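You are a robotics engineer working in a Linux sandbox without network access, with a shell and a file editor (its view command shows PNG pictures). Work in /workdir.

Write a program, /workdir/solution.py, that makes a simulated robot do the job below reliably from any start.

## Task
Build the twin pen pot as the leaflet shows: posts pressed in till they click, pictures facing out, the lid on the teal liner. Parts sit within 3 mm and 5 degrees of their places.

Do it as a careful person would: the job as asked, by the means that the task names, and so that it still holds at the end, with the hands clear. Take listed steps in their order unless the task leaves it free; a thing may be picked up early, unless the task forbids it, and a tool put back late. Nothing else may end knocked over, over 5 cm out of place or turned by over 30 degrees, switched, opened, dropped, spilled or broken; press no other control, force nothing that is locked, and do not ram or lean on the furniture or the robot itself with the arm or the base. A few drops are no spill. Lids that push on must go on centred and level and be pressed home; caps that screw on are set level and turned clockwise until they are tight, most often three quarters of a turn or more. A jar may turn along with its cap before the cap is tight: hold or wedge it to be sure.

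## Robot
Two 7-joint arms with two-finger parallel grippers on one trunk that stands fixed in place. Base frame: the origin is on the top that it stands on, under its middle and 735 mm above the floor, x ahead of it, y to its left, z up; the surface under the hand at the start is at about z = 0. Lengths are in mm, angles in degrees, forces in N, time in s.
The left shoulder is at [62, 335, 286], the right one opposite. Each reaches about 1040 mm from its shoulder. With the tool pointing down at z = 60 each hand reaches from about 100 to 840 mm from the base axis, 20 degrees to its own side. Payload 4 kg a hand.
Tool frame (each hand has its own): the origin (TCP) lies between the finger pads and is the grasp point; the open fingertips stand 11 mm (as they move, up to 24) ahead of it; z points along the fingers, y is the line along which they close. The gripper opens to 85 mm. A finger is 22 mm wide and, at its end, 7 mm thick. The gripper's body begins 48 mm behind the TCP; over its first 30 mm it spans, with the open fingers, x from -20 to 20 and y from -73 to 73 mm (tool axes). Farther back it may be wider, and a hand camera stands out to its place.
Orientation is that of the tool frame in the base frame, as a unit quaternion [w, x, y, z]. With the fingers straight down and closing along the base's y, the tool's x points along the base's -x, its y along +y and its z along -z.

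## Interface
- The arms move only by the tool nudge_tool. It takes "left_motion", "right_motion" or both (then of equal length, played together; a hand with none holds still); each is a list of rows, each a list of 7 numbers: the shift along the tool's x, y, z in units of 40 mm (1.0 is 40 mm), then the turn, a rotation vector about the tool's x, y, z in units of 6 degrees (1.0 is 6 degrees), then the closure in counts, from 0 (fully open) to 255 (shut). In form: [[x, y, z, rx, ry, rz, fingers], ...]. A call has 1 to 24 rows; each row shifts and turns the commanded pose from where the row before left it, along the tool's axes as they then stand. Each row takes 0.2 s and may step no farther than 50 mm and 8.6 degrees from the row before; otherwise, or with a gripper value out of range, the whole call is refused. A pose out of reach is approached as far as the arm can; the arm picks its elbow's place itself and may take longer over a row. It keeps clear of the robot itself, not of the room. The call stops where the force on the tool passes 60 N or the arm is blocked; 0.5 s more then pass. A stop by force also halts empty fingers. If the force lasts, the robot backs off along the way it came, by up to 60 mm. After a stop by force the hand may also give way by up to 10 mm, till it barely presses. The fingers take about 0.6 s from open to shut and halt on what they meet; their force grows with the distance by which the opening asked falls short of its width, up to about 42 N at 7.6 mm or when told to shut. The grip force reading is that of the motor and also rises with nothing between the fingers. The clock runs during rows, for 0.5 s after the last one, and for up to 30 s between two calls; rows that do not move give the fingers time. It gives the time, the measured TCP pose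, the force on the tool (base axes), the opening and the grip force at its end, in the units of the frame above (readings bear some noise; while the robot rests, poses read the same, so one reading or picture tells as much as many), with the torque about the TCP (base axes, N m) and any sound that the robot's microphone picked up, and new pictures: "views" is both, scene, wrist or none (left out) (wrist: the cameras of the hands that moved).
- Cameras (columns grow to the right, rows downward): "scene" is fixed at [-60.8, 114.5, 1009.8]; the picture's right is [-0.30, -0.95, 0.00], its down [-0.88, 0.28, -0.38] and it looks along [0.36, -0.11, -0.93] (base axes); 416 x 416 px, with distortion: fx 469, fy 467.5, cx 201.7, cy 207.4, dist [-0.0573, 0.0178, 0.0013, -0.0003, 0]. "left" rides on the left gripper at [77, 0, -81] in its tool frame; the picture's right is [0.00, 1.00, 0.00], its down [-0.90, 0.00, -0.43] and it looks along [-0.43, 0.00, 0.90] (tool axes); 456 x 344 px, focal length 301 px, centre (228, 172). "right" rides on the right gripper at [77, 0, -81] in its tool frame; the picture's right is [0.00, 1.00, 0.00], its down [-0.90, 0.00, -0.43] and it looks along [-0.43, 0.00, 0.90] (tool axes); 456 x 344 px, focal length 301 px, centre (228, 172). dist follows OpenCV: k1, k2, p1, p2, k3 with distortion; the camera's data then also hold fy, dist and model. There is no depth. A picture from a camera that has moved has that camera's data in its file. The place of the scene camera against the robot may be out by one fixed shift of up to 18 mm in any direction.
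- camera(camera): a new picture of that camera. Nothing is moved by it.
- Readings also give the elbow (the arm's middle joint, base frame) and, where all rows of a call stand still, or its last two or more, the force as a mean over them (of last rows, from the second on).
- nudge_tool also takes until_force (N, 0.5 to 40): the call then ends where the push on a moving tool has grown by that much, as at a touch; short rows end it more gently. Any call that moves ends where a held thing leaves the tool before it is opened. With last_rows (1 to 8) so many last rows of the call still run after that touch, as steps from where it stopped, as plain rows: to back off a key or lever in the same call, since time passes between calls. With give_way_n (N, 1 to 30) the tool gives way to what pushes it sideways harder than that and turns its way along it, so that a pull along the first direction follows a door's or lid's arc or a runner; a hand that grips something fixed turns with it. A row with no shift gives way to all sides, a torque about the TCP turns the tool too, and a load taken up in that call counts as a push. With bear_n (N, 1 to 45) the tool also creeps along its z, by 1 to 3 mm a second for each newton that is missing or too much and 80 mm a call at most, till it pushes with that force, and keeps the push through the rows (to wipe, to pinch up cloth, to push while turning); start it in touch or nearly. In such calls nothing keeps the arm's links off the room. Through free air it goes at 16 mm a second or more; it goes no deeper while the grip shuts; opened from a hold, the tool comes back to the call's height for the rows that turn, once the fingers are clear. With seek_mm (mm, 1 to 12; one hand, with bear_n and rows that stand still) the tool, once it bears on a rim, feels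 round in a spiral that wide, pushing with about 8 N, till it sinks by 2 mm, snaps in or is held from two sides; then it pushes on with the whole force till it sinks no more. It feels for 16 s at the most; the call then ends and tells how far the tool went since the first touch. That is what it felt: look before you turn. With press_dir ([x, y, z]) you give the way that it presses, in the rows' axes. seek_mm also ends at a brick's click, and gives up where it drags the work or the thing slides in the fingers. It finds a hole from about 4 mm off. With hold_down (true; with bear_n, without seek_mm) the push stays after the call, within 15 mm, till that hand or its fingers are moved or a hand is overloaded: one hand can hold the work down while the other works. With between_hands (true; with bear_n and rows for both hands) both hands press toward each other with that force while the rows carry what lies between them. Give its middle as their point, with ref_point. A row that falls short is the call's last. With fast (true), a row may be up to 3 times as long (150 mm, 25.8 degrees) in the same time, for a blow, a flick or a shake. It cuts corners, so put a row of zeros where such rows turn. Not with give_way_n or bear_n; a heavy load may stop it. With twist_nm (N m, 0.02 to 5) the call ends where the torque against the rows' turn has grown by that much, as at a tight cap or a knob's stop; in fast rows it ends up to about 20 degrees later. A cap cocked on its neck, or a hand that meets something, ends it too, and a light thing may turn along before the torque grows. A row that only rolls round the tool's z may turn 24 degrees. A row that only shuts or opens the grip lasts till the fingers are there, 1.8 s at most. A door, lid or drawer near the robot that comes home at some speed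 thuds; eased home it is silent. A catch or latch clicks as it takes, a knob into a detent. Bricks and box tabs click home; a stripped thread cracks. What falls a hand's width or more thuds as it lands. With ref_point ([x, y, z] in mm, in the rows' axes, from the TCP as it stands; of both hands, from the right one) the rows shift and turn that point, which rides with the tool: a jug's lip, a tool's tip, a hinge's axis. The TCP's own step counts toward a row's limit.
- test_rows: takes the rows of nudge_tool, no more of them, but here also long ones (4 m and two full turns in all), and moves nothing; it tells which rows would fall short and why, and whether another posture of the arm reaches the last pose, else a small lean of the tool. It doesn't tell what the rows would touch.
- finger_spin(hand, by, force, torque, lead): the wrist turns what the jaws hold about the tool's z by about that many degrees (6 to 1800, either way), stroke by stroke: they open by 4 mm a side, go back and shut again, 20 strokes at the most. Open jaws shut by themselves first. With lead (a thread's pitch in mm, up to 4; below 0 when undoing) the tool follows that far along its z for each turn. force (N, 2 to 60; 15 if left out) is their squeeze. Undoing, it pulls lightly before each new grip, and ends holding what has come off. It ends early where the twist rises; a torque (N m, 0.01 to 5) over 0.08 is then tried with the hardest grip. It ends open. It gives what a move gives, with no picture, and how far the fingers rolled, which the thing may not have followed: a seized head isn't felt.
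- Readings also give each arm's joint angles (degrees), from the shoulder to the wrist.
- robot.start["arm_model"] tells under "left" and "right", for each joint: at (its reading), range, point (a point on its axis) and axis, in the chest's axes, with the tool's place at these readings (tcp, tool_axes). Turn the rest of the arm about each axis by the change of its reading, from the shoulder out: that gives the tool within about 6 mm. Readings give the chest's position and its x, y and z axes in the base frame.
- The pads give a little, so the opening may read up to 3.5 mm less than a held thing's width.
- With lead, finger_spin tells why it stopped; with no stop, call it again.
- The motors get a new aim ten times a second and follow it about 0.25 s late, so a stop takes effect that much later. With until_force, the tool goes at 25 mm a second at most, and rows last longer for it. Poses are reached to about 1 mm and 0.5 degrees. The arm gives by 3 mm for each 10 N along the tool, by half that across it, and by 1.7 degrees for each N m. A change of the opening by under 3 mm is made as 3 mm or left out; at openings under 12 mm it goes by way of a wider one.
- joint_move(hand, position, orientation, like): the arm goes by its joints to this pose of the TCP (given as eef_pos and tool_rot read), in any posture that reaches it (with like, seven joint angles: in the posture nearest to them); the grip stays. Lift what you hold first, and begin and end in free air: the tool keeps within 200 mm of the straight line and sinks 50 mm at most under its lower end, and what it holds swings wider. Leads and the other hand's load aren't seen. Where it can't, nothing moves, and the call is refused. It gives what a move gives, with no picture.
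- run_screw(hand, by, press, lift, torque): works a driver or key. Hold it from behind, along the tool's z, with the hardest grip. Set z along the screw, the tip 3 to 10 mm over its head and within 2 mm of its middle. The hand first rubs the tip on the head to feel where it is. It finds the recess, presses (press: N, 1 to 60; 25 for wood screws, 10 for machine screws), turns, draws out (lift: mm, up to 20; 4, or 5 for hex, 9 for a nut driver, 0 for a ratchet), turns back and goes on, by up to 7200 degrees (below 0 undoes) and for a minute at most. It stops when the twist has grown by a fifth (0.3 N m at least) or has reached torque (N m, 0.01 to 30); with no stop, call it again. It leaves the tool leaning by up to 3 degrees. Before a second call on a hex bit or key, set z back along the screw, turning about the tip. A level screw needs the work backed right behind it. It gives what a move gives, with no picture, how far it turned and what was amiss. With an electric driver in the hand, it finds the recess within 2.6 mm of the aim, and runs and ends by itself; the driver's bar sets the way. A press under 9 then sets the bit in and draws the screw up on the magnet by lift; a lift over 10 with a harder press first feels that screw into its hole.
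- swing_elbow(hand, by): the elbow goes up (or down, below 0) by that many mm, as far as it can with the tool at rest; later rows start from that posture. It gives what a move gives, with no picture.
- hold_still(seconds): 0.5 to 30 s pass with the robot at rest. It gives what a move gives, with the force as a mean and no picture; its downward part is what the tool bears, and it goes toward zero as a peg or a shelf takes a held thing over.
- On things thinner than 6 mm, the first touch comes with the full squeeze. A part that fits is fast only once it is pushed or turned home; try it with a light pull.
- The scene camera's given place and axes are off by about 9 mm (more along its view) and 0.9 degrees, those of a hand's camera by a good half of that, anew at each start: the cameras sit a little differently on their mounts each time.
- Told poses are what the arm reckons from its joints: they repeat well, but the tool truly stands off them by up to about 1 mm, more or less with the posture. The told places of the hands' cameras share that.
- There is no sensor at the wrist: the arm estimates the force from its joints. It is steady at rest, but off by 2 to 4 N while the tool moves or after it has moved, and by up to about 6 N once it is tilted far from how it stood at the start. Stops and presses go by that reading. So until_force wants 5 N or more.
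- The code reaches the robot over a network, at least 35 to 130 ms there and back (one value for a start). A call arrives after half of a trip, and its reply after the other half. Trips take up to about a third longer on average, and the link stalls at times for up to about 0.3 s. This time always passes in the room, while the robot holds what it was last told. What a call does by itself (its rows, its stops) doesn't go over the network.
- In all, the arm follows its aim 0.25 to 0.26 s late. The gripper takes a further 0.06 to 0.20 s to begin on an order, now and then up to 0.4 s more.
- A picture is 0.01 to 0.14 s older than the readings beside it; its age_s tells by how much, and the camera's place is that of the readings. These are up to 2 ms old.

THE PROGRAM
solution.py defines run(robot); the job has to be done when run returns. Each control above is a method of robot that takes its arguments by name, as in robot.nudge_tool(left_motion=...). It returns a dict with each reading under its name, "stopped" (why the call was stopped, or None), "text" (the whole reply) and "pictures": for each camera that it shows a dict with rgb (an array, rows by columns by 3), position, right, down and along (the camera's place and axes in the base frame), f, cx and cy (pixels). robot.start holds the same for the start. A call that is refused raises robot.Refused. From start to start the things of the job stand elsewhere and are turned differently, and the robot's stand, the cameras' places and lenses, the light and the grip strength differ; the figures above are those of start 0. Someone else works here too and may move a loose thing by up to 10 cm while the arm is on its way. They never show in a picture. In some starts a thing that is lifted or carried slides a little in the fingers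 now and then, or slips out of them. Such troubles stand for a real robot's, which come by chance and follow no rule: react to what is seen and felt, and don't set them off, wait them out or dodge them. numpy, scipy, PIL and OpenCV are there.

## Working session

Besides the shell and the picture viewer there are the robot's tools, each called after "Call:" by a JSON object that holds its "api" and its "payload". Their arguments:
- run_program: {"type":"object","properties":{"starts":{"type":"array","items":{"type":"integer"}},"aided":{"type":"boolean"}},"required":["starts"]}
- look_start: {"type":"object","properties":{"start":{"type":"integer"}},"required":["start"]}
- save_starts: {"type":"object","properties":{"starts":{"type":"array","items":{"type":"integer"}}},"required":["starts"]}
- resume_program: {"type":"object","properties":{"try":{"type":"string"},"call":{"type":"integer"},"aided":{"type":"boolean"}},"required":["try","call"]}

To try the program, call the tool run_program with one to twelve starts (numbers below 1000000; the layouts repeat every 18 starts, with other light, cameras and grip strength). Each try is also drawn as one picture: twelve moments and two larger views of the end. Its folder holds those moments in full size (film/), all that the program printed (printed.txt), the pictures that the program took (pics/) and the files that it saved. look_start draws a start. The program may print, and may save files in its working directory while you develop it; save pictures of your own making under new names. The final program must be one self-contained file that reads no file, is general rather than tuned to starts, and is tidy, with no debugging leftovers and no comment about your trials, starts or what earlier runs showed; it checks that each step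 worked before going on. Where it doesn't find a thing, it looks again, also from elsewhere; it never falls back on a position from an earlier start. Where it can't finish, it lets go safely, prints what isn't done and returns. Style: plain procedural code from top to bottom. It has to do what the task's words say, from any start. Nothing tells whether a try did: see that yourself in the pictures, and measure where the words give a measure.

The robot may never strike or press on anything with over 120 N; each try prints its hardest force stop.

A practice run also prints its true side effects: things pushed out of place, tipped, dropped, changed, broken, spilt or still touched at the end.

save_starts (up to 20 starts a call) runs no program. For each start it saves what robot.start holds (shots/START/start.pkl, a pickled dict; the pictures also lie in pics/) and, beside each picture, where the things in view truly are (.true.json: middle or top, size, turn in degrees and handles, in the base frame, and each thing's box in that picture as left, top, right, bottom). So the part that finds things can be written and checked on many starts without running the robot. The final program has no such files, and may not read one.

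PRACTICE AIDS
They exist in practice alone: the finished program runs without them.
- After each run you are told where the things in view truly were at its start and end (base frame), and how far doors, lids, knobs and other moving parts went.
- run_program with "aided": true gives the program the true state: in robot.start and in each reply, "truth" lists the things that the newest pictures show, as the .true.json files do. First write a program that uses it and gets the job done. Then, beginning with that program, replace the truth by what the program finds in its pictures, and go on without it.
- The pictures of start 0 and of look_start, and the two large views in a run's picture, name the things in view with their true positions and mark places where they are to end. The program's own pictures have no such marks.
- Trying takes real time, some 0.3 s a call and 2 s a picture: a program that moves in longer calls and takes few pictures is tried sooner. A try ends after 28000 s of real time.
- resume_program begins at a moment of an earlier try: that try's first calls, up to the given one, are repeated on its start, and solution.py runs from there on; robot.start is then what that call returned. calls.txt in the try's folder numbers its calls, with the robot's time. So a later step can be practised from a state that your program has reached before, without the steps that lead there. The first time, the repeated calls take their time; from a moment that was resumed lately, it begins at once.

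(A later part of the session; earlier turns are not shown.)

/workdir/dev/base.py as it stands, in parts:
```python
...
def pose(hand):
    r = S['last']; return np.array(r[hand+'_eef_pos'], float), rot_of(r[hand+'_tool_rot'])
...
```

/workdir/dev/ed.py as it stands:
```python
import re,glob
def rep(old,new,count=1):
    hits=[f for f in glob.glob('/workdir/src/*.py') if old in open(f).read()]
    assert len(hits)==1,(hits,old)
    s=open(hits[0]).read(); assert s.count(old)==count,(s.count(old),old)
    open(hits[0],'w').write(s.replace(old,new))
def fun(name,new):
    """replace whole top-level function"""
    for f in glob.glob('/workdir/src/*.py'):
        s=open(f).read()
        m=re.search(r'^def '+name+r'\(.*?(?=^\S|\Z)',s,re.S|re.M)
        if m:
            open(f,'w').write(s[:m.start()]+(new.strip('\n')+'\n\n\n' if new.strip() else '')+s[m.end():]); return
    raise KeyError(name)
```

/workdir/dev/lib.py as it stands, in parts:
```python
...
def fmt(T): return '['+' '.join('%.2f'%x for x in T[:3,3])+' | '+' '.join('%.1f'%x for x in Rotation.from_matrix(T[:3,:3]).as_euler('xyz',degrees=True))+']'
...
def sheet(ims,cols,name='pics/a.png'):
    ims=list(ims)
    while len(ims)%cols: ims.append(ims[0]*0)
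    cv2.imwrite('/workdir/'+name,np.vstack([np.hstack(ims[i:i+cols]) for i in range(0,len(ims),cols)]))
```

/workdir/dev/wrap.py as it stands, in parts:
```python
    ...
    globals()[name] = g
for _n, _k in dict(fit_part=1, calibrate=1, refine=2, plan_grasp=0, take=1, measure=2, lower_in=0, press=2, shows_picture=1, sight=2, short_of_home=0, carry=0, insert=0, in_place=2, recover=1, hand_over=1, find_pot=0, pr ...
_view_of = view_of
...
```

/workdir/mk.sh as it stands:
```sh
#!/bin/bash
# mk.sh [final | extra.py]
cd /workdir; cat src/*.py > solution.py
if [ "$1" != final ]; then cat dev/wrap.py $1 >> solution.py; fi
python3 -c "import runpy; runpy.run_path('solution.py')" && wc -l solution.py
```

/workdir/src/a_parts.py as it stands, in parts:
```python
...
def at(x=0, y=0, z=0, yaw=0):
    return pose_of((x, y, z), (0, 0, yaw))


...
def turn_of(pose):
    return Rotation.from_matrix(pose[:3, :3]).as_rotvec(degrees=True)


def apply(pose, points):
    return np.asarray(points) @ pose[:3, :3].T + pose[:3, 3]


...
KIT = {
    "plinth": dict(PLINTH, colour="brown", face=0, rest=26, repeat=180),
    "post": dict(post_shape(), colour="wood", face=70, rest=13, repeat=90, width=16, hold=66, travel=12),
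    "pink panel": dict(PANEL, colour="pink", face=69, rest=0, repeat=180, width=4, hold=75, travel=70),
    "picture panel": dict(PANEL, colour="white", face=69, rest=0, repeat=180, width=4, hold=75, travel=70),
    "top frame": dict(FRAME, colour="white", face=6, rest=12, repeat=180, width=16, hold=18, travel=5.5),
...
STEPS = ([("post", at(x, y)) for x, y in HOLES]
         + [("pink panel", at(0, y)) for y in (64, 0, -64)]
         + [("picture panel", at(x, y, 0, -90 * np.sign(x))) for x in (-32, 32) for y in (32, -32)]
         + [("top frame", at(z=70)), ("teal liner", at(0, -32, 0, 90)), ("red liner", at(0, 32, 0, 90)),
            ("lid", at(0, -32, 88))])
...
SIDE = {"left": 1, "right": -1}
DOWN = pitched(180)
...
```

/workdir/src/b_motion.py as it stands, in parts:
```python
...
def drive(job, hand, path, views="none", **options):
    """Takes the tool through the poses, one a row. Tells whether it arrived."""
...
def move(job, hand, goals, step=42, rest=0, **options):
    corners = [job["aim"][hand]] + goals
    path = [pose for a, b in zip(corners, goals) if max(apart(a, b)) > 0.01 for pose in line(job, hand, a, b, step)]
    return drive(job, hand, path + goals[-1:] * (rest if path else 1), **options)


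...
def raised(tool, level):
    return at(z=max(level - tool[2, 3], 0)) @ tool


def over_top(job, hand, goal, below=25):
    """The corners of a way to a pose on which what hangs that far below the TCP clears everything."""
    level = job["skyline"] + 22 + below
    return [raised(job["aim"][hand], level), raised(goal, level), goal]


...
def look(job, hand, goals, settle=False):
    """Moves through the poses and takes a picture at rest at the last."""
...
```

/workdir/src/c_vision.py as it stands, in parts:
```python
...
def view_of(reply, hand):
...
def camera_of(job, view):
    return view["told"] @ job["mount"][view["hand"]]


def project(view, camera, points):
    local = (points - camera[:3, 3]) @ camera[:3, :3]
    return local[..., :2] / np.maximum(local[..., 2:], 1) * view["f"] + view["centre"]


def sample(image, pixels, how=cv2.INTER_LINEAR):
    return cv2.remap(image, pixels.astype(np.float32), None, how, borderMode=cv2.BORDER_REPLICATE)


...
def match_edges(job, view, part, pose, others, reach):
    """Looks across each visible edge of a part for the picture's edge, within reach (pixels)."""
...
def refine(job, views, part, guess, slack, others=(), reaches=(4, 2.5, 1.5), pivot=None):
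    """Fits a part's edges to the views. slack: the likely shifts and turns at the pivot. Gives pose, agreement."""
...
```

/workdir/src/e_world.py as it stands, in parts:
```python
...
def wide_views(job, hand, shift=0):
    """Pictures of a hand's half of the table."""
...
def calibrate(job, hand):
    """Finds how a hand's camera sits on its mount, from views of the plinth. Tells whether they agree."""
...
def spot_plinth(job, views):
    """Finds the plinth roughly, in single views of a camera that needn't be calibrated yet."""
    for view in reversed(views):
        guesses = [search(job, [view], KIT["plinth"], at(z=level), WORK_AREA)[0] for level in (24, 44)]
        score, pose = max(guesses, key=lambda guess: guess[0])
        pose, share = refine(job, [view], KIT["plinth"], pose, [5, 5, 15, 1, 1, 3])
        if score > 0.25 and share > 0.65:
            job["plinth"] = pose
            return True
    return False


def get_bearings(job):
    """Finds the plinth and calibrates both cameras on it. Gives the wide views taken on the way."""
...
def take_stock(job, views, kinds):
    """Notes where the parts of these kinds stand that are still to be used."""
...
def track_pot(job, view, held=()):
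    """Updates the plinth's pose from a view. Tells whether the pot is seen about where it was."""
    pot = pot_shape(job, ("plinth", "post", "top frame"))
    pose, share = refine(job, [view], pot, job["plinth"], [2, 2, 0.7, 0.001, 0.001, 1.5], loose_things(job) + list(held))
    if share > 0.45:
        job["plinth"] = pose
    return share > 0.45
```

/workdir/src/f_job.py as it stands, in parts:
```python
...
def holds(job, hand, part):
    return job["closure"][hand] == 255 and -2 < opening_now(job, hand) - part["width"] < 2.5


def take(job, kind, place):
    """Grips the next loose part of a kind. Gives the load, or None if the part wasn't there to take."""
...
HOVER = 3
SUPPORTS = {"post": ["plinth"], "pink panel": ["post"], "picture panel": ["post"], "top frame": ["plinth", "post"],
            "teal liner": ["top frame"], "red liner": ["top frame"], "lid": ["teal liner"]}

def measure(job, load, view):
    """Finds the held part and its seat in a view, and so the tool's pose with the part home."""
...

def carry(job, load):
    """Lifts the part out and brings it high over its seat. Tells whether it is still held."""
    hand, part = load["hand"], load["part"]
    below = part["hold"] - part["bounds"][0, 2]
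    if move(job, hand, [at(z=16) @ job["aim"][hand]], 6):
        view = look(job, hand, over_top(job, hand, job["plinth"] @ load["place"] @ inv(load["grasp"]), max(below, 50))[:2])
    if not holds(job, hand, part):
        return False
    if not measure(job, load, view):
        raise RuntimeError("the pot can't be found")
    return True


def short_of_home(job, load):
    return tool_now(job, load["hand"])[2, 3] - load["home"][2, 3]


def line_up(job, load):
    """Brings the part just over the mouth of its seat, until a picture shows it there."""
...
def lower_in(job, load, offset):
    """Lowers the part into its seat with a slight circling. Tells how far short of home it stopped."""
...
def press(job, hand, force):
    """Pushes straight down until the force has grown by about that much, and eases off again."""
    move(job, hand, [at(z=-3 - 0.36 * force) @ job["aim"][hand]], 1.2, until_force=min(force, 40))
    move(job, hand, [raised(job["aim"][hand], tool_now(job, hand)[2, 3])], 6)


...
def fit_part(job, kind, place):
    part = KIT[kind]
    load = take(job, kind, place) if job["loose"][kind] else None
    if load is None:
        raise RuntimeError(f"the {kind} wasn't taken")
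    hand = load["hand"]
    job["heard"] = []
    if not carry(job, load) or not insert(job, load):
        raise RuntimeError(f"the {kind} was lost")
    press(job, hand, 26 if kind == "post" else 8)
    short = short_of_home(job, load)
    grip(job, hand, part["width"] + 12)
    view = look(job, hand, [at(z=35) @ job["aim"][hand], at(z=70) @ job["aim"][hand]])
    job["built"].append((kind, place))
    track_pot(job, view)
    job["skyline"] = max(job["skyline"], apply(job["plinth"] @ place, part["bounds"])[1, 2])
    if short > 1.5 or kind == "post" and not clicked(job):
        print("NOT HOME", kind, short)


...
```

View /workdir/pics/a.png

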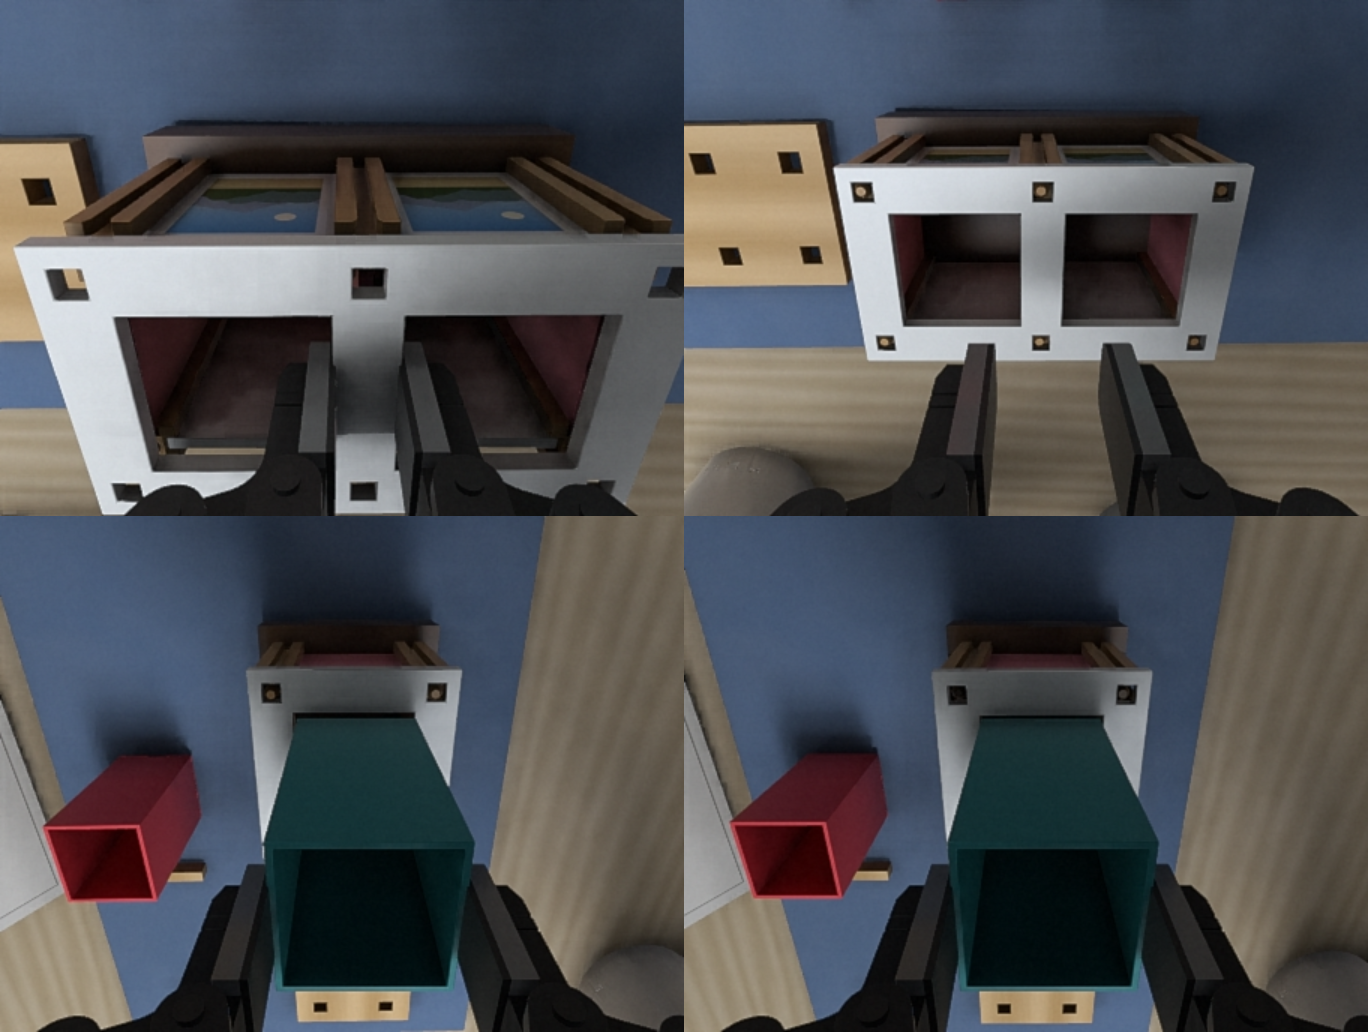

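```bash
cd /workdir && cat > /tmp/a.py <<'E'
exec(open('/workdir/dev/lib.py').read())
D=pickle.load(open('runs/010_start1/log.pkl','rb'))
log=D['log']
for i in range(238,262):
    n,k,r=log[i]
    if r.get('pictures'):
        print(i+1,r['left_eef_pos'],r['left_contact_force'],[ (t['name'][-5:],t['centre'],t['yaw'],t['tilt'],t['foot_top_z']) for t in r['truth'] if 'frame' in t['name'] or 'teal' in t['name']])
print(log[247][2]['text'][:900])
ims=[]
for i in (247,250,251,254):
    r=log[i-1][2]; v=view_of(r,'left'); ims.append(cv2.resize(v['image'][90:180,150:320,::-1].astype(np.uint8),None,fx=4,fy=4,interpolation=cv2.INTER_CUBIC))
sheet(ims,2)
E
python3 /tmp/a.py
```

```text
239 [310.0, 98.1, 192.9] [-0.6, 0.2, 0.3] [('frame', [311.0, 98.0, 108.0], -91.0, 0, [105.0, 111.0]), ('liner', [435.0, 44.0, 53.0], -90.0, 0, [9.0, 97.0])]
240 [433.8, 44.7, 157.7] [-0.2, 1.3, 1.6] [('frame', [311.0, 98.0, 108.0], -91.0, 0, [105.0, 111.0]), ('liner', [435.0, 44.0, 53.0], -90.0, 0, [9.0, 97.0])]
245 [310.4, 65.2, 231.5] [1.3, 1.4, 0.6] [('frame', [311.0, 98.0, 108.0], -91.0, 0, [105.0, 111.0]), ('liner', [311.0, 66.0, 178.0], -91.0, 0, [133.0, 222.0])]
247 [310.0, 66.0, 210.3] [1.7, -0.6, 1.1] [('frame', [311.0, 98.0, 108.0], -91.0, 0, [105.0, 111.0]), ('liner', [310.0, 66.0, 156.0], -91.0, 0, [112.0, 201.0])]
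250 [310.1, 67.0, 210.4] [0.6, 1.6, 0.0] [('frame', [310.0, 98.0, 113.0], -90.0, 1, [109.0, 116.0]), ('liner', [310.0, 67.0, 156.0], -90.0, 0, [112.0, 201.0])]
251 [310.6, 67.3, 213.5] [3.5, 0.4, -1.1] [('frame', [310.0, 99.0, 116.0], -90.0, 0, [112.0, 120.0]), ('liner', [310.0, 68.0, 159.0], -90.0, 0, [115.0, 204.0])]
254 [310.4, 68.1, 213.2] [1.4, 0.6, -1.0] [('frame', [310.0, 100.0, 116.0], -90.0, 1, [112.0, 120.0]), ('liner', [310.0, 68.0, 159.0], -90.0, 0, [115.0, 204.0])]
257 [310.2, 68.9, 212.6] [1.4, -1.4, -0.4] [('frame', [310.0, 100.0, 115.0], -90.0, 0, [112.0, 118.0]), ('liner', [310.0, 69.0, 159.0], -90.0, 0, [114.0, 203.0])]
258 [311.2, 68.4, 212.3] [1.9, -0.3, -1.2] [('frame', [311.0, 99.0, 115.0], -90.0, 0, [112.0, 118.0]), ('liner', [311.0, 68.0, 158.0], -90.0, 0, [114.0, 203.0])]
259 [311.1, 67.3, 212.6] [-0.5, 0.8, 0.8] [('frame', [311.0, 99.0, 115.0], -91.0, 0, [112.0, 119.0]), ('liner', [311.0, 67.0, 159.0], -91.0, 0, [114.0, 203.0])]
260 [311.1, 68.7, 214.1] [-0.2, 0.9, -0.2] [('frame', [311.0, 100.0, 117.0], -91.0, 0, [113.0, 120.0]), ('liner', [311.0, 69.0, 160.0], -91.0, 0, [116.0, 204.0])]
time: 629.8
left_eef_pos: [310.9, 67.0, 205.6]
left_tool_rot: [-0.005, -0.703, 0.711, 0.001]
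left_contact_force: [1.0, 0.0, 0.9]
left_wrist_torque: [0.14, 0.18, 0.07]
left_gripper_width: 46.4
left_grasp_force: 37.4
left_joint angles: [34.0, 15.3, -14.5, 109.7, 3.9, 55.7, 40.4]
left_elbow: [154.0, 274.1, 692.0]
right_eef_pos: [357.6, -540.2, 288.5]
right_tool_rot: [0.0, 0.71, 0.705, 0.002]
right_contact_force: [-0.3, 1.0, 0.4]
right_wrist_torque: [-0.24, -0.15, -0.06]
right_gripper_width: 16.0
right_grasp_force: 0.0
right_joint angles: [5.4, 11.2, 49.7, 101.2, -9.3, 71.8, 136.3]
right_elbow: [147.0, -329.1, 697.8]
left joints allow a turn about the tool's z of: [210.0, -230.0]
chest position: [0.1, -0.1, 285.8]
chest axes: [[1.0, 0.0, 0.0], [0.0, 1.0, 0.0], [0.0, 0.0, 1.0]]
stopped in row 13 (left hand): the force on the tool changed by as much as was asked; the commanded pose now lies on
```

View /workdir/pics/a.png

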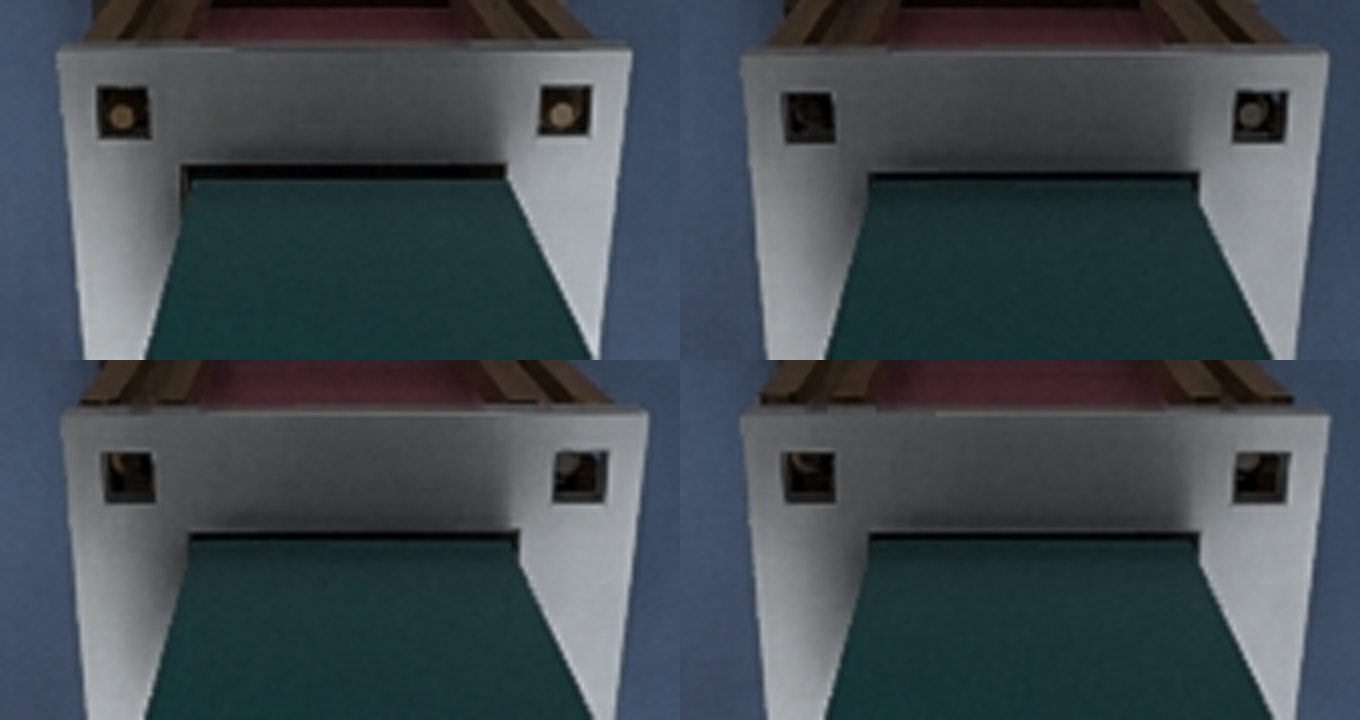

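```bash
cd /workdir && cat > /tmp/a.py <<'E'
exec(open('/workdir/dev/lib.py').read())
D=pickle.load(open('runs/010_start1/log.pkl','rb'))
log=D['log']; job=D['job']
c=[]
for i,(n,k,r) in enumerate(log[:241]):
    for h in r.get('pictures',{}):
        if h=='scene': continue
        v=view_of(r,h); cam=camera_of(job,v)
        p=np.array([435,44,53.]); u=project(v,cam,p[None])[0]; d=cam[:3,3]-p
        if 50<u[0]<406 and 50<u[1]<290: c.append((np.degrees(np.arctan2(d[1],d[0]))%360,norm(d),i,h,u))
c.sort(key=lambda x:x[0])
ims=[];last=-99
for a,d,i,h,u in c:
    if a-last<12: continue
    last=a; print(round(a),round(d),i+1,h)
    v=view_of(log[i][2],h); s=int(301*62/d)
    im=cv2.getRectSubPix(np.clip(v['image'][:,:,::-1]*1.8,0,255).astype(np.uint8),(2*s,2*s),tuple(u))
    ims.append(cv2.resize(im,(330,330),interpolation=cv2.INTER_CUBIC))
sheet(ims[:12],4)
E
python3 /tmp/a.py
```

```text
118 291 196 right
133 263 213 right
145 251 23 left
185 263 14 left
202 363 13 left
273 192 240 left
```

View /workdir/pics/a.png

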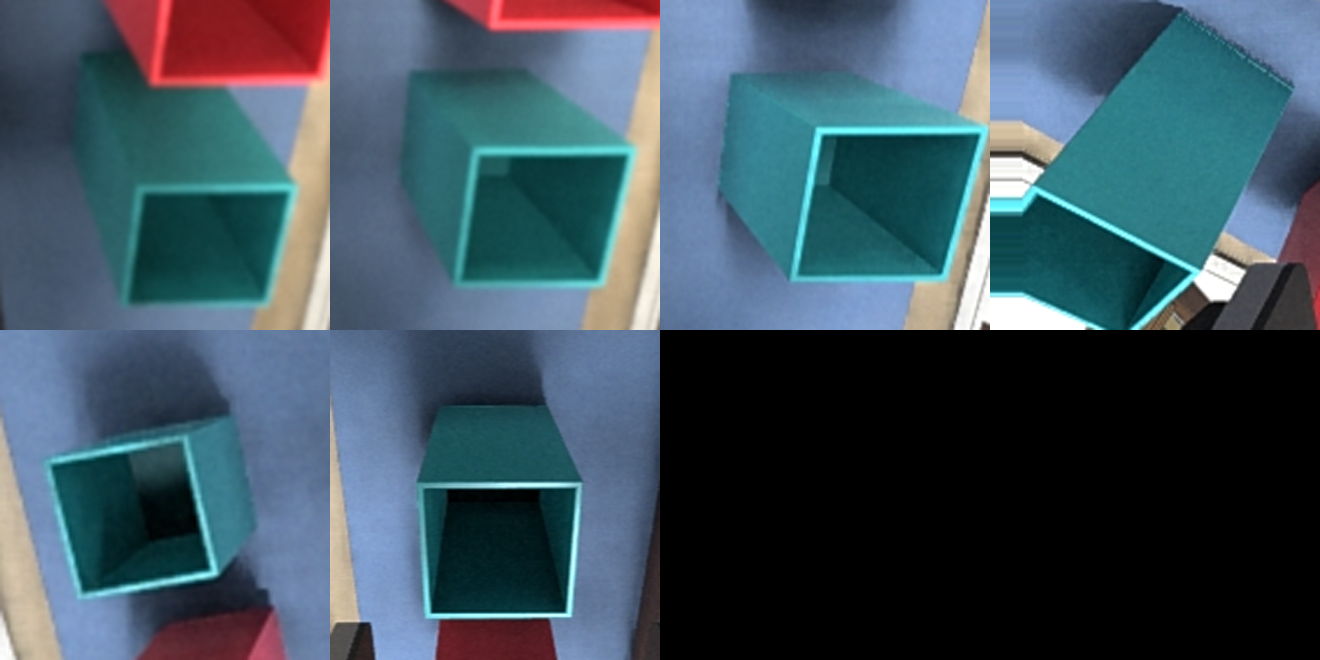

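```bash
cd /workdir && cat > /tmp/a.py <<'E'
exec(open('/workdir/dev/lib.py').read())
D=pickle.load(open('runs/010_start1/log.pkl','rb'))
log=D['log']; job=D['job']
def ortho(v,T,z,rx,ry,s=7,g=1.5):
    xs=np.arange(-rx,rx,1/s); ys=np.arange(-ry,ry,1/s)
    G=np.dstack(np.meshgrid(xs,ys,[z])); px=project(v,camera_of(job,v),apply(T,G))
    im=np.clip(sample(v['image'],px,cv2.INTER_CUBIC)[:,:,::-1]*g,0,255).astype(np.uint8).copy()
    return im
ims=[]
for i in (226,233):
    v=view_of(log[i-1][2],'left')
    ims.append(cv2.resize(np.clip(v['image'][:,:,::-1]*1.3,0,255).astype(np.uint8)[(60 if i==226 else 150):(254 if i==226 else 344)],None,fx=3,fy=3,interpolation=cv2.INTER_CUBIC))
sheet(ims,1)
def edges(v,part,T):
    T,sh=refine(job,[v],part,T,[3,3,3,.5,.5,3]); print(fmt(T),sh)
    m=match_edges(job,v,part,T,(),3); cam=camera_of(job,v)
    P=m['points']; top=P[:,2].max()
    rays=np.c_[(m['pixels']-v['centre'])/v['f'],np.ones(len(P))]@(inv(T)@cam)[:3,:3].T; o=(inv(T)@cam)[:3,3]
    Q=o+rays*((P[:,2]-o[2])/rays[:,2])[:,None]
    for z in (top,0):
      for ax in (0,1):
        out=[]
        for val in np.unique(P[:,ax].round(2)):
            k=(abs(P[:,ax]-val)<.01)&(abs(P[:,2]-z)<.01)&m['found']
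            if k.sum()>9: out.append('%.1f:%.2f'%(val,np.median(Q[k,ax])))
        print(' z',z,'xy'[ax],out)
edges(view_of(log[238][2],'left'),KIT['top frame'],at(310.8,98,105,-1))
edges(view_of(log[225][2],'left'),KIT['top frame'],at(435,255.6,21,0))
edges(view_of(log[239][2],'left'),KIT['teal liner'],at(435,44,9,0))
v=view_of(log[246][2],'left');edges(v,KIT['teal liner'],v['tool']@DOWN@at(.8,0,-98.3))
E
python3 /tmp/a.py
```

```text
[310.66 98.70 104.43 | -0.0 0.4 -0.7] 0.9925312222478431
 z 6.0 x ['-41.0:-40.66', '-24.0:-24.06', '24.0:24.14', '41.0:41.07']
 z 6.0 y ['-73.0:-72.89', '-56.0:-56.06', '-8.0:-8.07', '8.0:8.01', '56.0:56.04', '73.0:72.90']
 z 0 x ['-24.0:-24.25', '41.0:40.82']
 z 0 y ['-56.0:-56.24', '56.0:56.09']
[435.01 255.64 20.31 | -0.1 0.1 -0.1] 0.9782231703901351
 z 6.0 x ['-41.0:-40.98', '-24.0:-24.00', '24.0:24.05', '41.0:41.04']
 z 6.0 y ['-73.0:-72.93', '-56.0:-56.03', '-8.0:-8.04', '8.0:8.12', '56.0:56.07', '73.0:72.95']
 z 0 x ['-24.0:-24.14', '41.0:39.95']
 z 0 y ['-56.0:-56.08', '56.0:57.56']
[434.81 44.55 8.91 | 0.5 -0.0 -0.1] 0.9670147723899426
 z 88.0 x ['-23.0:-22.88', '-21.0:-21.37', '21.0:21.17', '23.0:22.80']
 z 88.0 y ['-23.0:-22.86', '-21.0:-21.24', '21.0:21.11', '23.0:22.86']
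 z 0 x []
 z 0 y ['-23.0:-22.98']
[309.00 67.27 112.02 | 0.4 -0.9 89.1] 0.8614251786088034
 z 88.0 x ['-21.0:-21.03', '21.0:21.07', '23.0:22.76']
 z 88.0 y ['-23.0:-22.81', '-21.0:-21.16', '21.0:21.18', '23.0:23.08']
 z 0 x ['-23.0:-22.95']
 z 0 y []
```

View /workdir/pics/a.png

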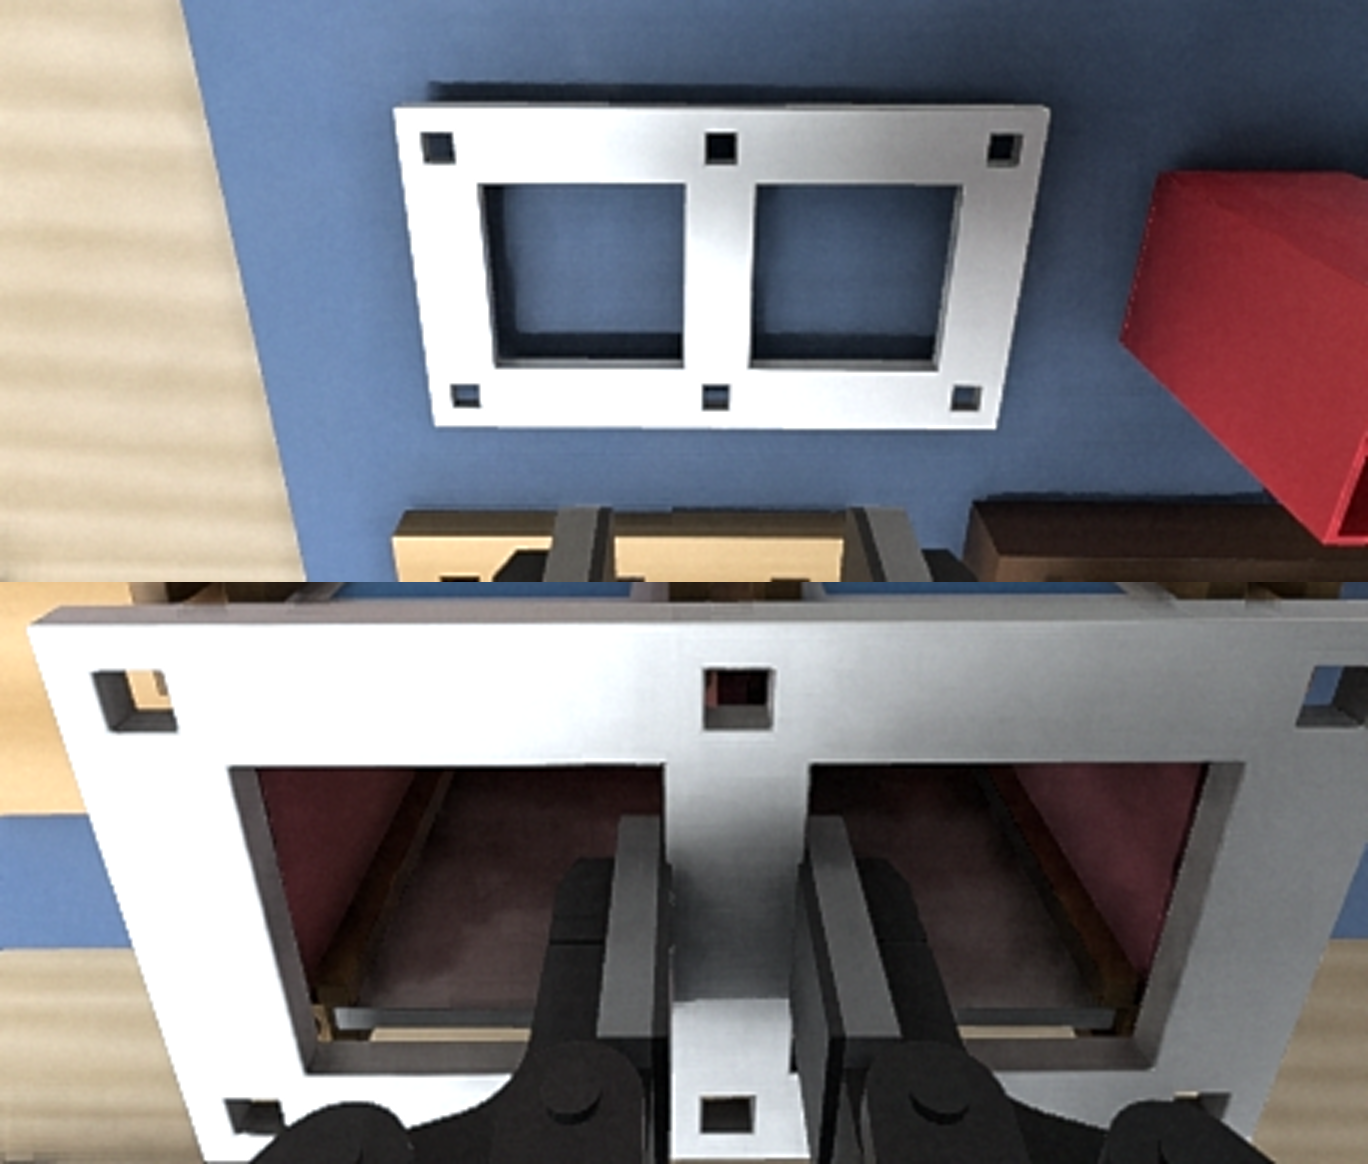

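```bash
cd /workdir && sed -n 244,250p runs/010_start1/calls.txt | cut -c1-150; cat > dev/state.py <<'E'
"""state.py run call out.py body.py : embeds the job state logged nearest before that call"""
import sys,pickle,base64,zlib
run,call,body=sys.argv[1],int(sys.argv[2]),sys.argv[3]
D=pickle.load(open(f'/workdir/runs/{run}/log.pkl','rb'))
c=[c for c in D['calls'] if c[1]<=call][-1]
print('state from',c[0],c[1],file=sys.stderr)
print('_S=_pk.loads(__import__("zlib").decompress(__import__("base64").b64decode(%r)))'%base64.b64encode(zlib.compress(pickle.dumps(c))).decode())
print('''def _job(robot):
    job=dict(_S[2],robot=robot,reply=robot.start); _J['job']=job
    return job
''')
print(open(body).read())
E
cat > /tmp/body.py <<'E'
def _custom(robot):
    job=_job(robot); hand='left'
    def rep(tag):
        r=job['reply']; print(tag,r['left_eef_pos'],r['left_contact_force'],r['left_wrist_torque'],r['left_gripper_width'],[(t['name'][-5:],t['centre'],t['yaw'],t['tilt']) for t in r.get('truth',[]) if 'frame' in t['name'] or 'teal' in t['name']] if r.get('pictures') else '')
    for i in range(30):
        drive(job,hand,[at(z=-1)@job['aim'][hand]]*3,views='wrist' if i%3==2 else 'none'); rep(i)
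        if job['reply']['left_contact_force'][2]>30: break
    for i in range(4):
        drive(job,hand,[at(z=1.5)@job['aim'][hand]]*3,views='wrist'); rep('up')
E
python3 dev/state.py 010_start1 247 /tmp/body.py > /tmp/x.py && ./mk.sh /tmp/x.py
```

```text
244 618.8 s nudge_tool
245 621.5 s nudge_tool
246 623.5 s nudge_tool
247 626.0 s nudge_tool
248 629.8 s nudge_tool
249 630.7 s nudge_tool
250 633.3 s nudge_tool
961 solution.pystate from measure 247
```

Call:
{"api": "resume_program", "payload": {"try": "010_start1", "call": 247, "aided": true}}

```text
start 1: the program ran to its end; ended at 667 s after 38 calls; force stops 0; side effects: twin liner teal is still touched; picture: runs/011_start1/film.png
truly, at the start (base frame, mm): pen pot plinth middle [310.0, 98.0, 22.0], turned -90.0 degrees; picture panel middle [445.0, -170.0, 44.0], turned -90.0 degrees; picture panel middle [385.0, -170.0, 44.0], turned -90.0 degrees; picture panel middle [325.0, -170.0, 44.0], turned -90.0 degrees; picture panel middle [265.0, -170.0, 44.0], turned -90.0 degrees; pink panel middle [445.0, -262.0, 44.0], turned -90.0 degrees; pink panel middle [385.0, -262.0, 44.0], turned -90.0 degrees; pink panel middle [325.0, -262.0, 44.0], turned -90.0 degrees; white top frame middle [435.0, 255.0, 24.0], turned -90.0 degrees; red liner middle [435.0, 124.0, 53.0], turned -90.0 degrees; teal liner middle [435.0, 44.0, 53.0], turned -90.0 degrees; liner lid middle [255.0, -262.0, 21.0], turned -90.0 degrees; grooved post middle [280.0, 232.0, 54.0], turned -90.0 degrees; grooved post middle [280.0, 280.0, 54.0], turned -90.0 degrees; grooved post middle [280.0, 328.0, 54.0], turned -90.0 degrees; grooved post middle [335.0, 232.0, 54.0], turned -90.0 degrees
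truly, at the end (base frame, mm): pen pot plinth middle [311.0, 99.0, 22.0], turned -91.0 degrees; picture panel middle [279.0, 67.0, 70.0], turned -91.0 degrees; picture panel middle [343.0, 131.0, 70.0], turned 90.0 degrees; picture panel middle [279.0, 131.0, 70.0], turned -91.0 degrees; pink panel middle [310.0, 35.0, 70.0], turned -1.0 degrees; pink panel middle [312.0, 163.0, 70.0], turned -1.0 degrees; white top frame middle [310.0, 99.0, 108.0], turned -91.0 degrees; red liner middle [435.0, 124.0, 53.0], turned -90.0 degrees; teal liner middle [310.0, 67.0, 133.0], turned -91.0 degrees; liner lid middle [255.0, -262.0, 21.0], turned -90.0 degrees; grooved post middle [279.0, 35.0, 67.0], turned -90.0 degrees; grooved post middle [279.0, 99.0, 67.0], turned -91.0 degrees; grooved post middle [280.0, 163.0, 67.0], turned -91.0 degrees; grooved post middle [344.0, 162.0, 67.0], turned -90.0 degrees; grooved post middle [343.0, 34.0, 67.0], turned -91.0 degrees; blue craft board middle [355.0, 0.0, 11.0], turned -90.0 degrees
                                                                                                                                                                                                                                                                                                                                                                                                                                                                                                                                                                                                                                                                                                                                                                                                                                                                                                                                                                                                                                                                                                                                                                                                                                                                                                                                                                                                       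                                                                                                                                                                                                                                                                                                                                                                                                                                                                                                                                                                                                                                                                                                                                                                                                                                                                                                                                                                                                                                                                      
END built 14 real 128 s cpu 1 {'left': '[-5.35 -5.95 7.78|0.1 -0.0 0.1]', 'right': '[4.52 -0.63 8.77|0.0 -0.0 -0.4]'}
```

```bash
cd /workdir; cut -c1-200 runs/011_start1/printed.txt | head -40; python3 -c "
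import pickle
D=pickle.load(open('runs/010_start1/log.pkl','rb'))
print(D['log'][247][2]['stopped'])
for r in D['log'][247][1]['left_motion'][:16]: print([round(x*40,2) for x in r[:3]])"
```

```text
0 [309.9, 66.1, 209.1] [1.1, -0.4, 0.7] [0.04, 0.16, 0.22] 46.4 
1 [309.9, 66.0, 208.0] [0.5, -0.4, 0.0] [0.09, 0.04, 0.09] 46.4 
2 [309.9, 66.0, 208.0] [0.5, -0.4, 0.0] [0.08, 0.03, 0.11] 46.4 [('frame', [311.0, 98.0, 108.0], -91.0, 0), ('liner', [310.0, 66.0, 154.0], -91.0, 0)]
3 [309.8, 65.9, 207.1] [-0.1, 0.9, -0.2] [-0.07, 0.06, 0.16] 46.4 
4 [309.9, 66.0, 205.7] [0.4, 1.9, 0.5] [-0.21, 0.01, 0.13] 46.4 
5 [309.9, 66.0, 205.7] [0.1, 2.2, 3.8] [-0.18, 0.02, 0.15] 46.4 [('frame', [310.0, 98.0, 108.0], -91.0, 0), ('liner', [310.0, 66.0, 152.0], -91.0, 0)]
6 [310.0, 65.9, 205.7] [-0.3, 2.7, 6.1] [-0.17, 0.06, 0.14] 46.4 
7 [310.1, 65.8, 205.7] [-0.6, 3.2, 8.3] [-0.14, 0.06, 0.14] 46.4 
8 [310.2, 65.7, 205.7] [-1.0, 3.4, 10.5] [-0.11, 0.11, 0.15] 46.4 [('frame', [311.0, 98.0, 108.0], -91.0, 0), ('liner', [310.0, 66.0, 152.0], -91.0, 1)]
9 [310.2, 65.9, 205.6] [-0.9, 2.5, 12.3] [-0.1, 0.14, 0.15] 46.4 
10 [310.5, 65.4, 205.0] [-1.3, 3.2, 13.8] [-0.03, 0.17, 0.16] 46.4 
11 [310.7, 65.6, 204.4] [-1.6, 1.7, 13.9] [-0.05, 0.08, 0.2] 46.4 [('frame', [311.0, 98.0, 108.0], -91.0, 0), ('liner', [310.0, 66.0, 150.0], -91.0, 0)]
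12 [311.0, 65.5, 202.8] [-0.9, 1.2, 13.8] [0.07, 0.2, 0.11] 46.4 
13 [311.0, 65.5, 202.8] [-0.8, 1.1, 13.7] [0.07, 0.17, 0.12] 46.4 
14 [310.9, 65.2, 200.6] [-0.3, 1.2, 12.6] [0.09, 0.08, 0.03] 46.4 [('frame', [311.0, 98.0, 108.0], -91.0, 0), ('liner', [311.0, 65.0, 147.0], -91.0, 0)]
15 [311.3, 65.2, 200.3] [-1.6, 0.7, 12.9] [0.12, 0.11, 0.0] 46.4 
16 [310.8, 64.9, 198.4] [0.6, -0.8, 10.3] [0.19, 0.11, 0.05] 46.4 
17 [311.0, 65.2, 198.0] [-0.7, -1.4, 12.6] [0.2, 0.14, 0.16] 46.4 [('frame', [311.0, 98.0, 108.0], -91.0, 0), ('liner', [311.0, 65.0, 144.0], -91.0, 0)]
18 [310.8, 64.9, 197.9] [-0.2, 0.8, 13.1] [0.06, 0.05, 0.1] 46.4 
19 [311.0, 65.0, 196.7] [0.6, -0.8, 12.3] [0.15, 0.03, 0.02] 46.4 
20 [311.2, 65.3, 195.5] [-0.1, -1.2, 12.9] [0.12, -0.06, 0.03] 46.4 [('frame', [311.0, 98.0, 108.0], -91.0, 0), ('liner', [311.0, 65.0, 142.0], -91.0, 0)]
21 [311.1, 65.1, 194.2] [-1.1, 1.3, 12.1] [-0.09, -0.05, 0.12] 46.4 
22 [311.0, 65.2, 192.3] [-1.3, 0.7, 10.6] [-0.14, -0.37, 0.2] 46.4 
23 [311.0, 65.2, 192.3] [-1.3, 0.8, 10.7] [-0.14, -0.36, 0.2] 46.4 [('frame', [311.0, 98.0, 108.0], -91.0, 0), ('liner', [311.0, 65.0, 138.0], -91.0, 0)]
24 [311.0, 65.0, 191.9] [-1.3, 0.9, 11.5] [-0.07, -0.32, 0.11] 46.4 
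25 [310.9, 64.9, 190.3] [-1.5, 3.4, 11.7] [-0.27, -0.19, 0.13] 46.4 
26 [311.0, 65.1, 189.6] [-1.3, 3.0, 12.4] [-0.47, -0.23, 0.12] 46.4 [('frame', [311.0, 98.0, 108.0], -91.0, 0), ('liner', [311.0, 65.0, 136.0], -91.0, 0)]
27 [311.1, 65.2, 188.5] [-0.1, 3.3, 13.0] [-0.47, 0.0, 0.11] 46.4 
28 [310.9, 65.3, 187.6] [-0.1, 3.0, 11.9] [-0.35, -0.08, 0.18] 46.4 
29 [309.6, 66.7, 180.3] [1.8, 0.0, -2.2] [0.03, 0.25, 0.19] 46.4 [('frame', [310.0, 99.0, 108.0], -91.0, 0), ('liner', [309.0, 67.0, 126.0], -91.0, 0)]
up [309.6, 66.5, 181.4] [0.8, 1.0, -1.6] [-0.12, 0.17, 0.17] 46.4 [('frame', [310.0, 99.0, 108.0], -91.0, 0), ('liner', [309.0, 67.0, 127.0], -91.0, 0)]
up [309.7, 66.5, 183.4] [-0.1, -0.2, -0.3] [0.04, -0.02, 0.06] 46.4 [('frame', [310.0, 99.0, 108.0], -91.0, 0), ('liner', [310.0, 67.0, 129.0], -91.0, 0)]
up [309.7, 66.4, 184.9] [-0.2, -0.5, -1.2] [0.07, -0.04, 0.0] 46.4 [('frame', [310.0, 99.0, 108.0], -91.0, 0), ('liner', [310.0, 67.0, 131.0], -91.0, 0)]
up [309.8, 66.5, 185.9] [0.1, -0.5, -1.7] [0.06, -0.07, -0.02] 46.4 [('frame', [310.0, 99.0, 108.0], -91.0, 0), ('liner', [309.0, 67.0, 132.0], -91.0, 0)]
                                                                                                                                                                                                        
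END built 14 real 128 s cpu 1 {'left': '[-5.35 -5.95 7.78|0.1 -0.0 0.1]', 'right': '[4.52 -0.63 8.77|0.0 -0.0 -0.4]'}
stopped in row 13 (left hand): the force on the tool changed by as much as was asked; the commanded pose now lies on the row's line, as far along as the tool got
[-0.82, -0.77, 0.13]
[-0.32, 0.63, 0.7]
[0.7, -0.12, 0.6]
[-0.51, -0.5, 0.5]
[-0.1, 0.7, 0.4]
[0.63, -0.33, 0.4]
[-0.64, -0.32, 0.4]
[0.12, 0.7, 0.4]
[0.5, -0.52, 0.5]
[-0.71, -0.1, 0.6]
[0.33, 0.62, 1.0]
[-0.01, -0.43, 4.43]
[-0.0, -0.03, 4.44]
[-0.0, -0.03, 4.44]
[-0.0, -0.03, 4.44]
[-0.0, -0.03, 4.44]
```

```bash
cd /workdir
cat > /tmp/e.py <<'E'
exec(open('/workdir/dev/ed.py').read())
rep('''            job["plinth"] = pose
            return True
    return False


def get_bearings''','''            job["plinth"] = at(*pose[:3, 3], (turn_of(pose)[2] + 90) % 180 - 90)
            return True
    return False


def get_bearings''')
E
python3 /tmp/e.py; cat > /tmp/a.py <<'E'
exec(open('/workdir/dev/lib.py').read())
for run in ('009_start1','010_start1'):
    D=pickle.load(open(f'runs/{run}/log.pkl','rb'))
    log=D['log']; job=D['job']
    n0=[c[1] for c in D['calls'] if c[0]=='fit_part']
    n0=n0[0] if n0 else 18
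    for hand in ('right','left'):
        V=[view_of(r,hand) for n,k,r in log[:n0] if hand in r.get('pictures',{})]
        job['mount'][hand]=at()
        print(len(V),spot_plinth(job,V[-7:-4]),end=' ')
        it=iter(V[-4:]); look=lambda *a,**k: next(it)
        print(calibrate(job,hand),hand,fmt(job['mount'][hand]),turn_of(job['mount'][hand]),fmt(job['plinth']))
        for v in V[-4:]:
            T,s=refine(job,[v],KIT['plinth'],job['plinth'],[2,2,2,1,1,1]); print('    ',fmt(T),turn_of(T),'%.2f'%s)
E
python3 /tmp/a.py
```

```text
7 True True right [4.39 -1.64 8.87 | -0.2 -0.0 -0.1] [-0.19 -0.01 -0.07] [309.99 98.06 34.37 | 0.0 0.0 -0.4]
     [310.11 97.96 33.93 | -0.0 -0.4 -0.3] [-0.03 -0.36 -0.33] 0.92
     [309.94 98.06 34.97 | 0.1 -0.1 -0.3] [ 0.1  -0.14 -0.34] 0.97
     [309.99 98.04 34.24 | 0.1 -0.2 -0.5] [ 0.09 -0.18 -0.46] 0.95
     [309.94 97.95 34.68 | 0.4 0.3 -0.3] [ 0.4   0.31 -0.26] 0.96
7 True True left [-5.67 -4.64 7.53 | 0.3 0.0 0.2] [0.35 0.02 0.2 ] [309.76 98.50 34.84 | 0.0 0.0 -0.2]
     [309.79 98.49 34.79 | 0.0 0.1 -0.2] [ 0.02  0.11 -0.22] 0.98
     [309.82 98.46 34.73 | 0.1 0.2 -0.3] [ 0.09  0.15 -0.25] 0.99
     [309.75 98.59 34.86 | -0.1 0.0 -0.2] [-0.08  0.02 -0.24] 0.99
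     [309.81 98.47 34.64 | -0.1 0.0 -0.2] [-0.06  0.02 -0.23] 0.99
7 True True right [4.61 -1.80 8.99 | -0.2 -0.0 -0.2] [-0.2  -0.04 -0.16] [309.79 98.30 34.15 | 0.0 0.0 -0.3]
     [309.89 98.19 33.92 | 0.1 -0.0 -0.2] [ 0.07 -0.01 -0.22] 0.88
     [309.79 98.23 34.90 | 0.3 -0.1 -0.3] [ 0.32 -0.08 -0.26] 0.99
     [309.68 98.34 33.82 | -0.1 0.1 -0.3] [-0.1   0.06 -0.25] 0.83
     [309.78 98.07 34.37 | 0.6 0.1 -0.2] [ 0.64  0.11 -0.21] 0.97
7 True True left [-5.28 -4.92 7.51 | 0.3 -0.0 0.2] [ 0.3  -0.05  0.18] [309.69 98.47 34.80 | 0.0 0.0 -0.2]
     [309.74 98.51 34.64 | 0.0 0.0 -0.3] [ 0.03  0.02 -0.25] 0.98
     [309.72 98.36 34.46 | 0.2 0.1 -0.2] [ 0.19  0.08 -0.23] 0.99
     [309.73 98.50 34.93 | -0.0 0.0 -0.3] [-0.02  0.02 -0.26] 0.98
     [309.72 98.45 34.75 | -0.1 0.1 -0.2] [-0.05  0.11 -0.23] 0.99
```

```bash
cd /workdir && cat dev/ed.py; cat > /tmp/e.py <<'E'
exec(open('/workdir/dev/ed.py').read())
fun('carry','''def carry(job, load):
    """Lifts the part out and brings it high over its seat. Tells whether it is still held."""
    hand, part = load["hand"], load["part"]
    below = max(part["hold"] - part["bounds"][0, 2], 50)
    move(job, hand, [at(z=16) @ job["aim"][hand]], 6)
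    if not holds(job, hand, part):
        return False
    view = look(job, hand, over_top(job, hand, job["plinth"] @ load["place"] @ inv(load["grasp"]), below)[:2])
    if not holds(job, hand, part):
        return False
    if not measure(job, load, view):
        raise RuntimeError("the pot can't be found")
    return True
''')
fun('insert','''def push_through(job, load):
    """Pushes a part that has entered a tight seat on, with up to 40 N."""
    hand = load["hand"]
    move(job, hand, [at(z=-short_of_home(job, load)) @ job["aim"][hand]], 3, until_force=40)
    if short_of_home(job, load) > 1.5 and job["reply"][hand + "_contact_force"][2] < 35:
        press(job, hand, 40 - job["reply"][hand + "_contact_force"][2])
    return short_of_home(job, load)


def insert(job, load):
    """Sets the held part into its seat. Tells whether it went in."""
    hand, part = load["hand"], load["part"]
    for offset in [(0, 0), (0, 0), (0.5, 0), (-0.5, 0), (0, 0.5), (0, -0.5), (1, 0), (-1, 0), (1.6, 0), (-1.6, 0)]:
        if not line_up(job, load):
            return False
        short = lower_in(job, load, offset)
        if 2 < short < part["travel"] - 1.8:
            short = push_through(job, load)
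        if short < min(part["travel"] / 2, 4):
            return True
        move(job, hand, [raised(job["aim"][hand], load["home"][2, 3] + part["travel"] + HOVER)], 8)
    raise RuntimeError(f"the {load['kind']} won't go in")
''')
rep('''    load = take(job, kind, place) if job["loose"][kind] else None
    if load is None:
''','''    for shift in (0, 40, -40):
        load = take(job, kind, place) if job["loose"][kind] else None
        if load:
            break
        take_stock(job, [view for hand in SIDE for view in wide_views(job, hand, shift)], dict(STEPS))
    else:
''')
E
python3 /tmp/e.py; sed -i 's/lower_in=0,/lower_in=0, push_through=0,/' dev/wrap.py; ./mk.sh
```

```text
import re,glob
def rep(old,new,count=1):
    hits=[f for f in glob.glob('/workdir/src/*.py') if old in open(f).read()]
    assert len(hits)==1,(hits,old)
    s=open(hits[0]).read(); assert s.count(old)==count,(s.count(old),old)
    open(hits[0],'w').write(s.replace(old,new))
def fun(name,new):
    """replace whole top-level function"""
    for f in glob.glob('/workdir/src/*.py'):
        s=open(f).read()
        m=re.search(r'^def '+name+r'\(.*?(?=^\S|\Z)',s,re.S|re.M)
        if m:
            open(f,'w').write(s[:m.start()]+(new.strip('\n')+'\n\n\n' if new.strip() else '')+s[m.end():]); return
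    raise KeyError(name)
964 solution.py
```

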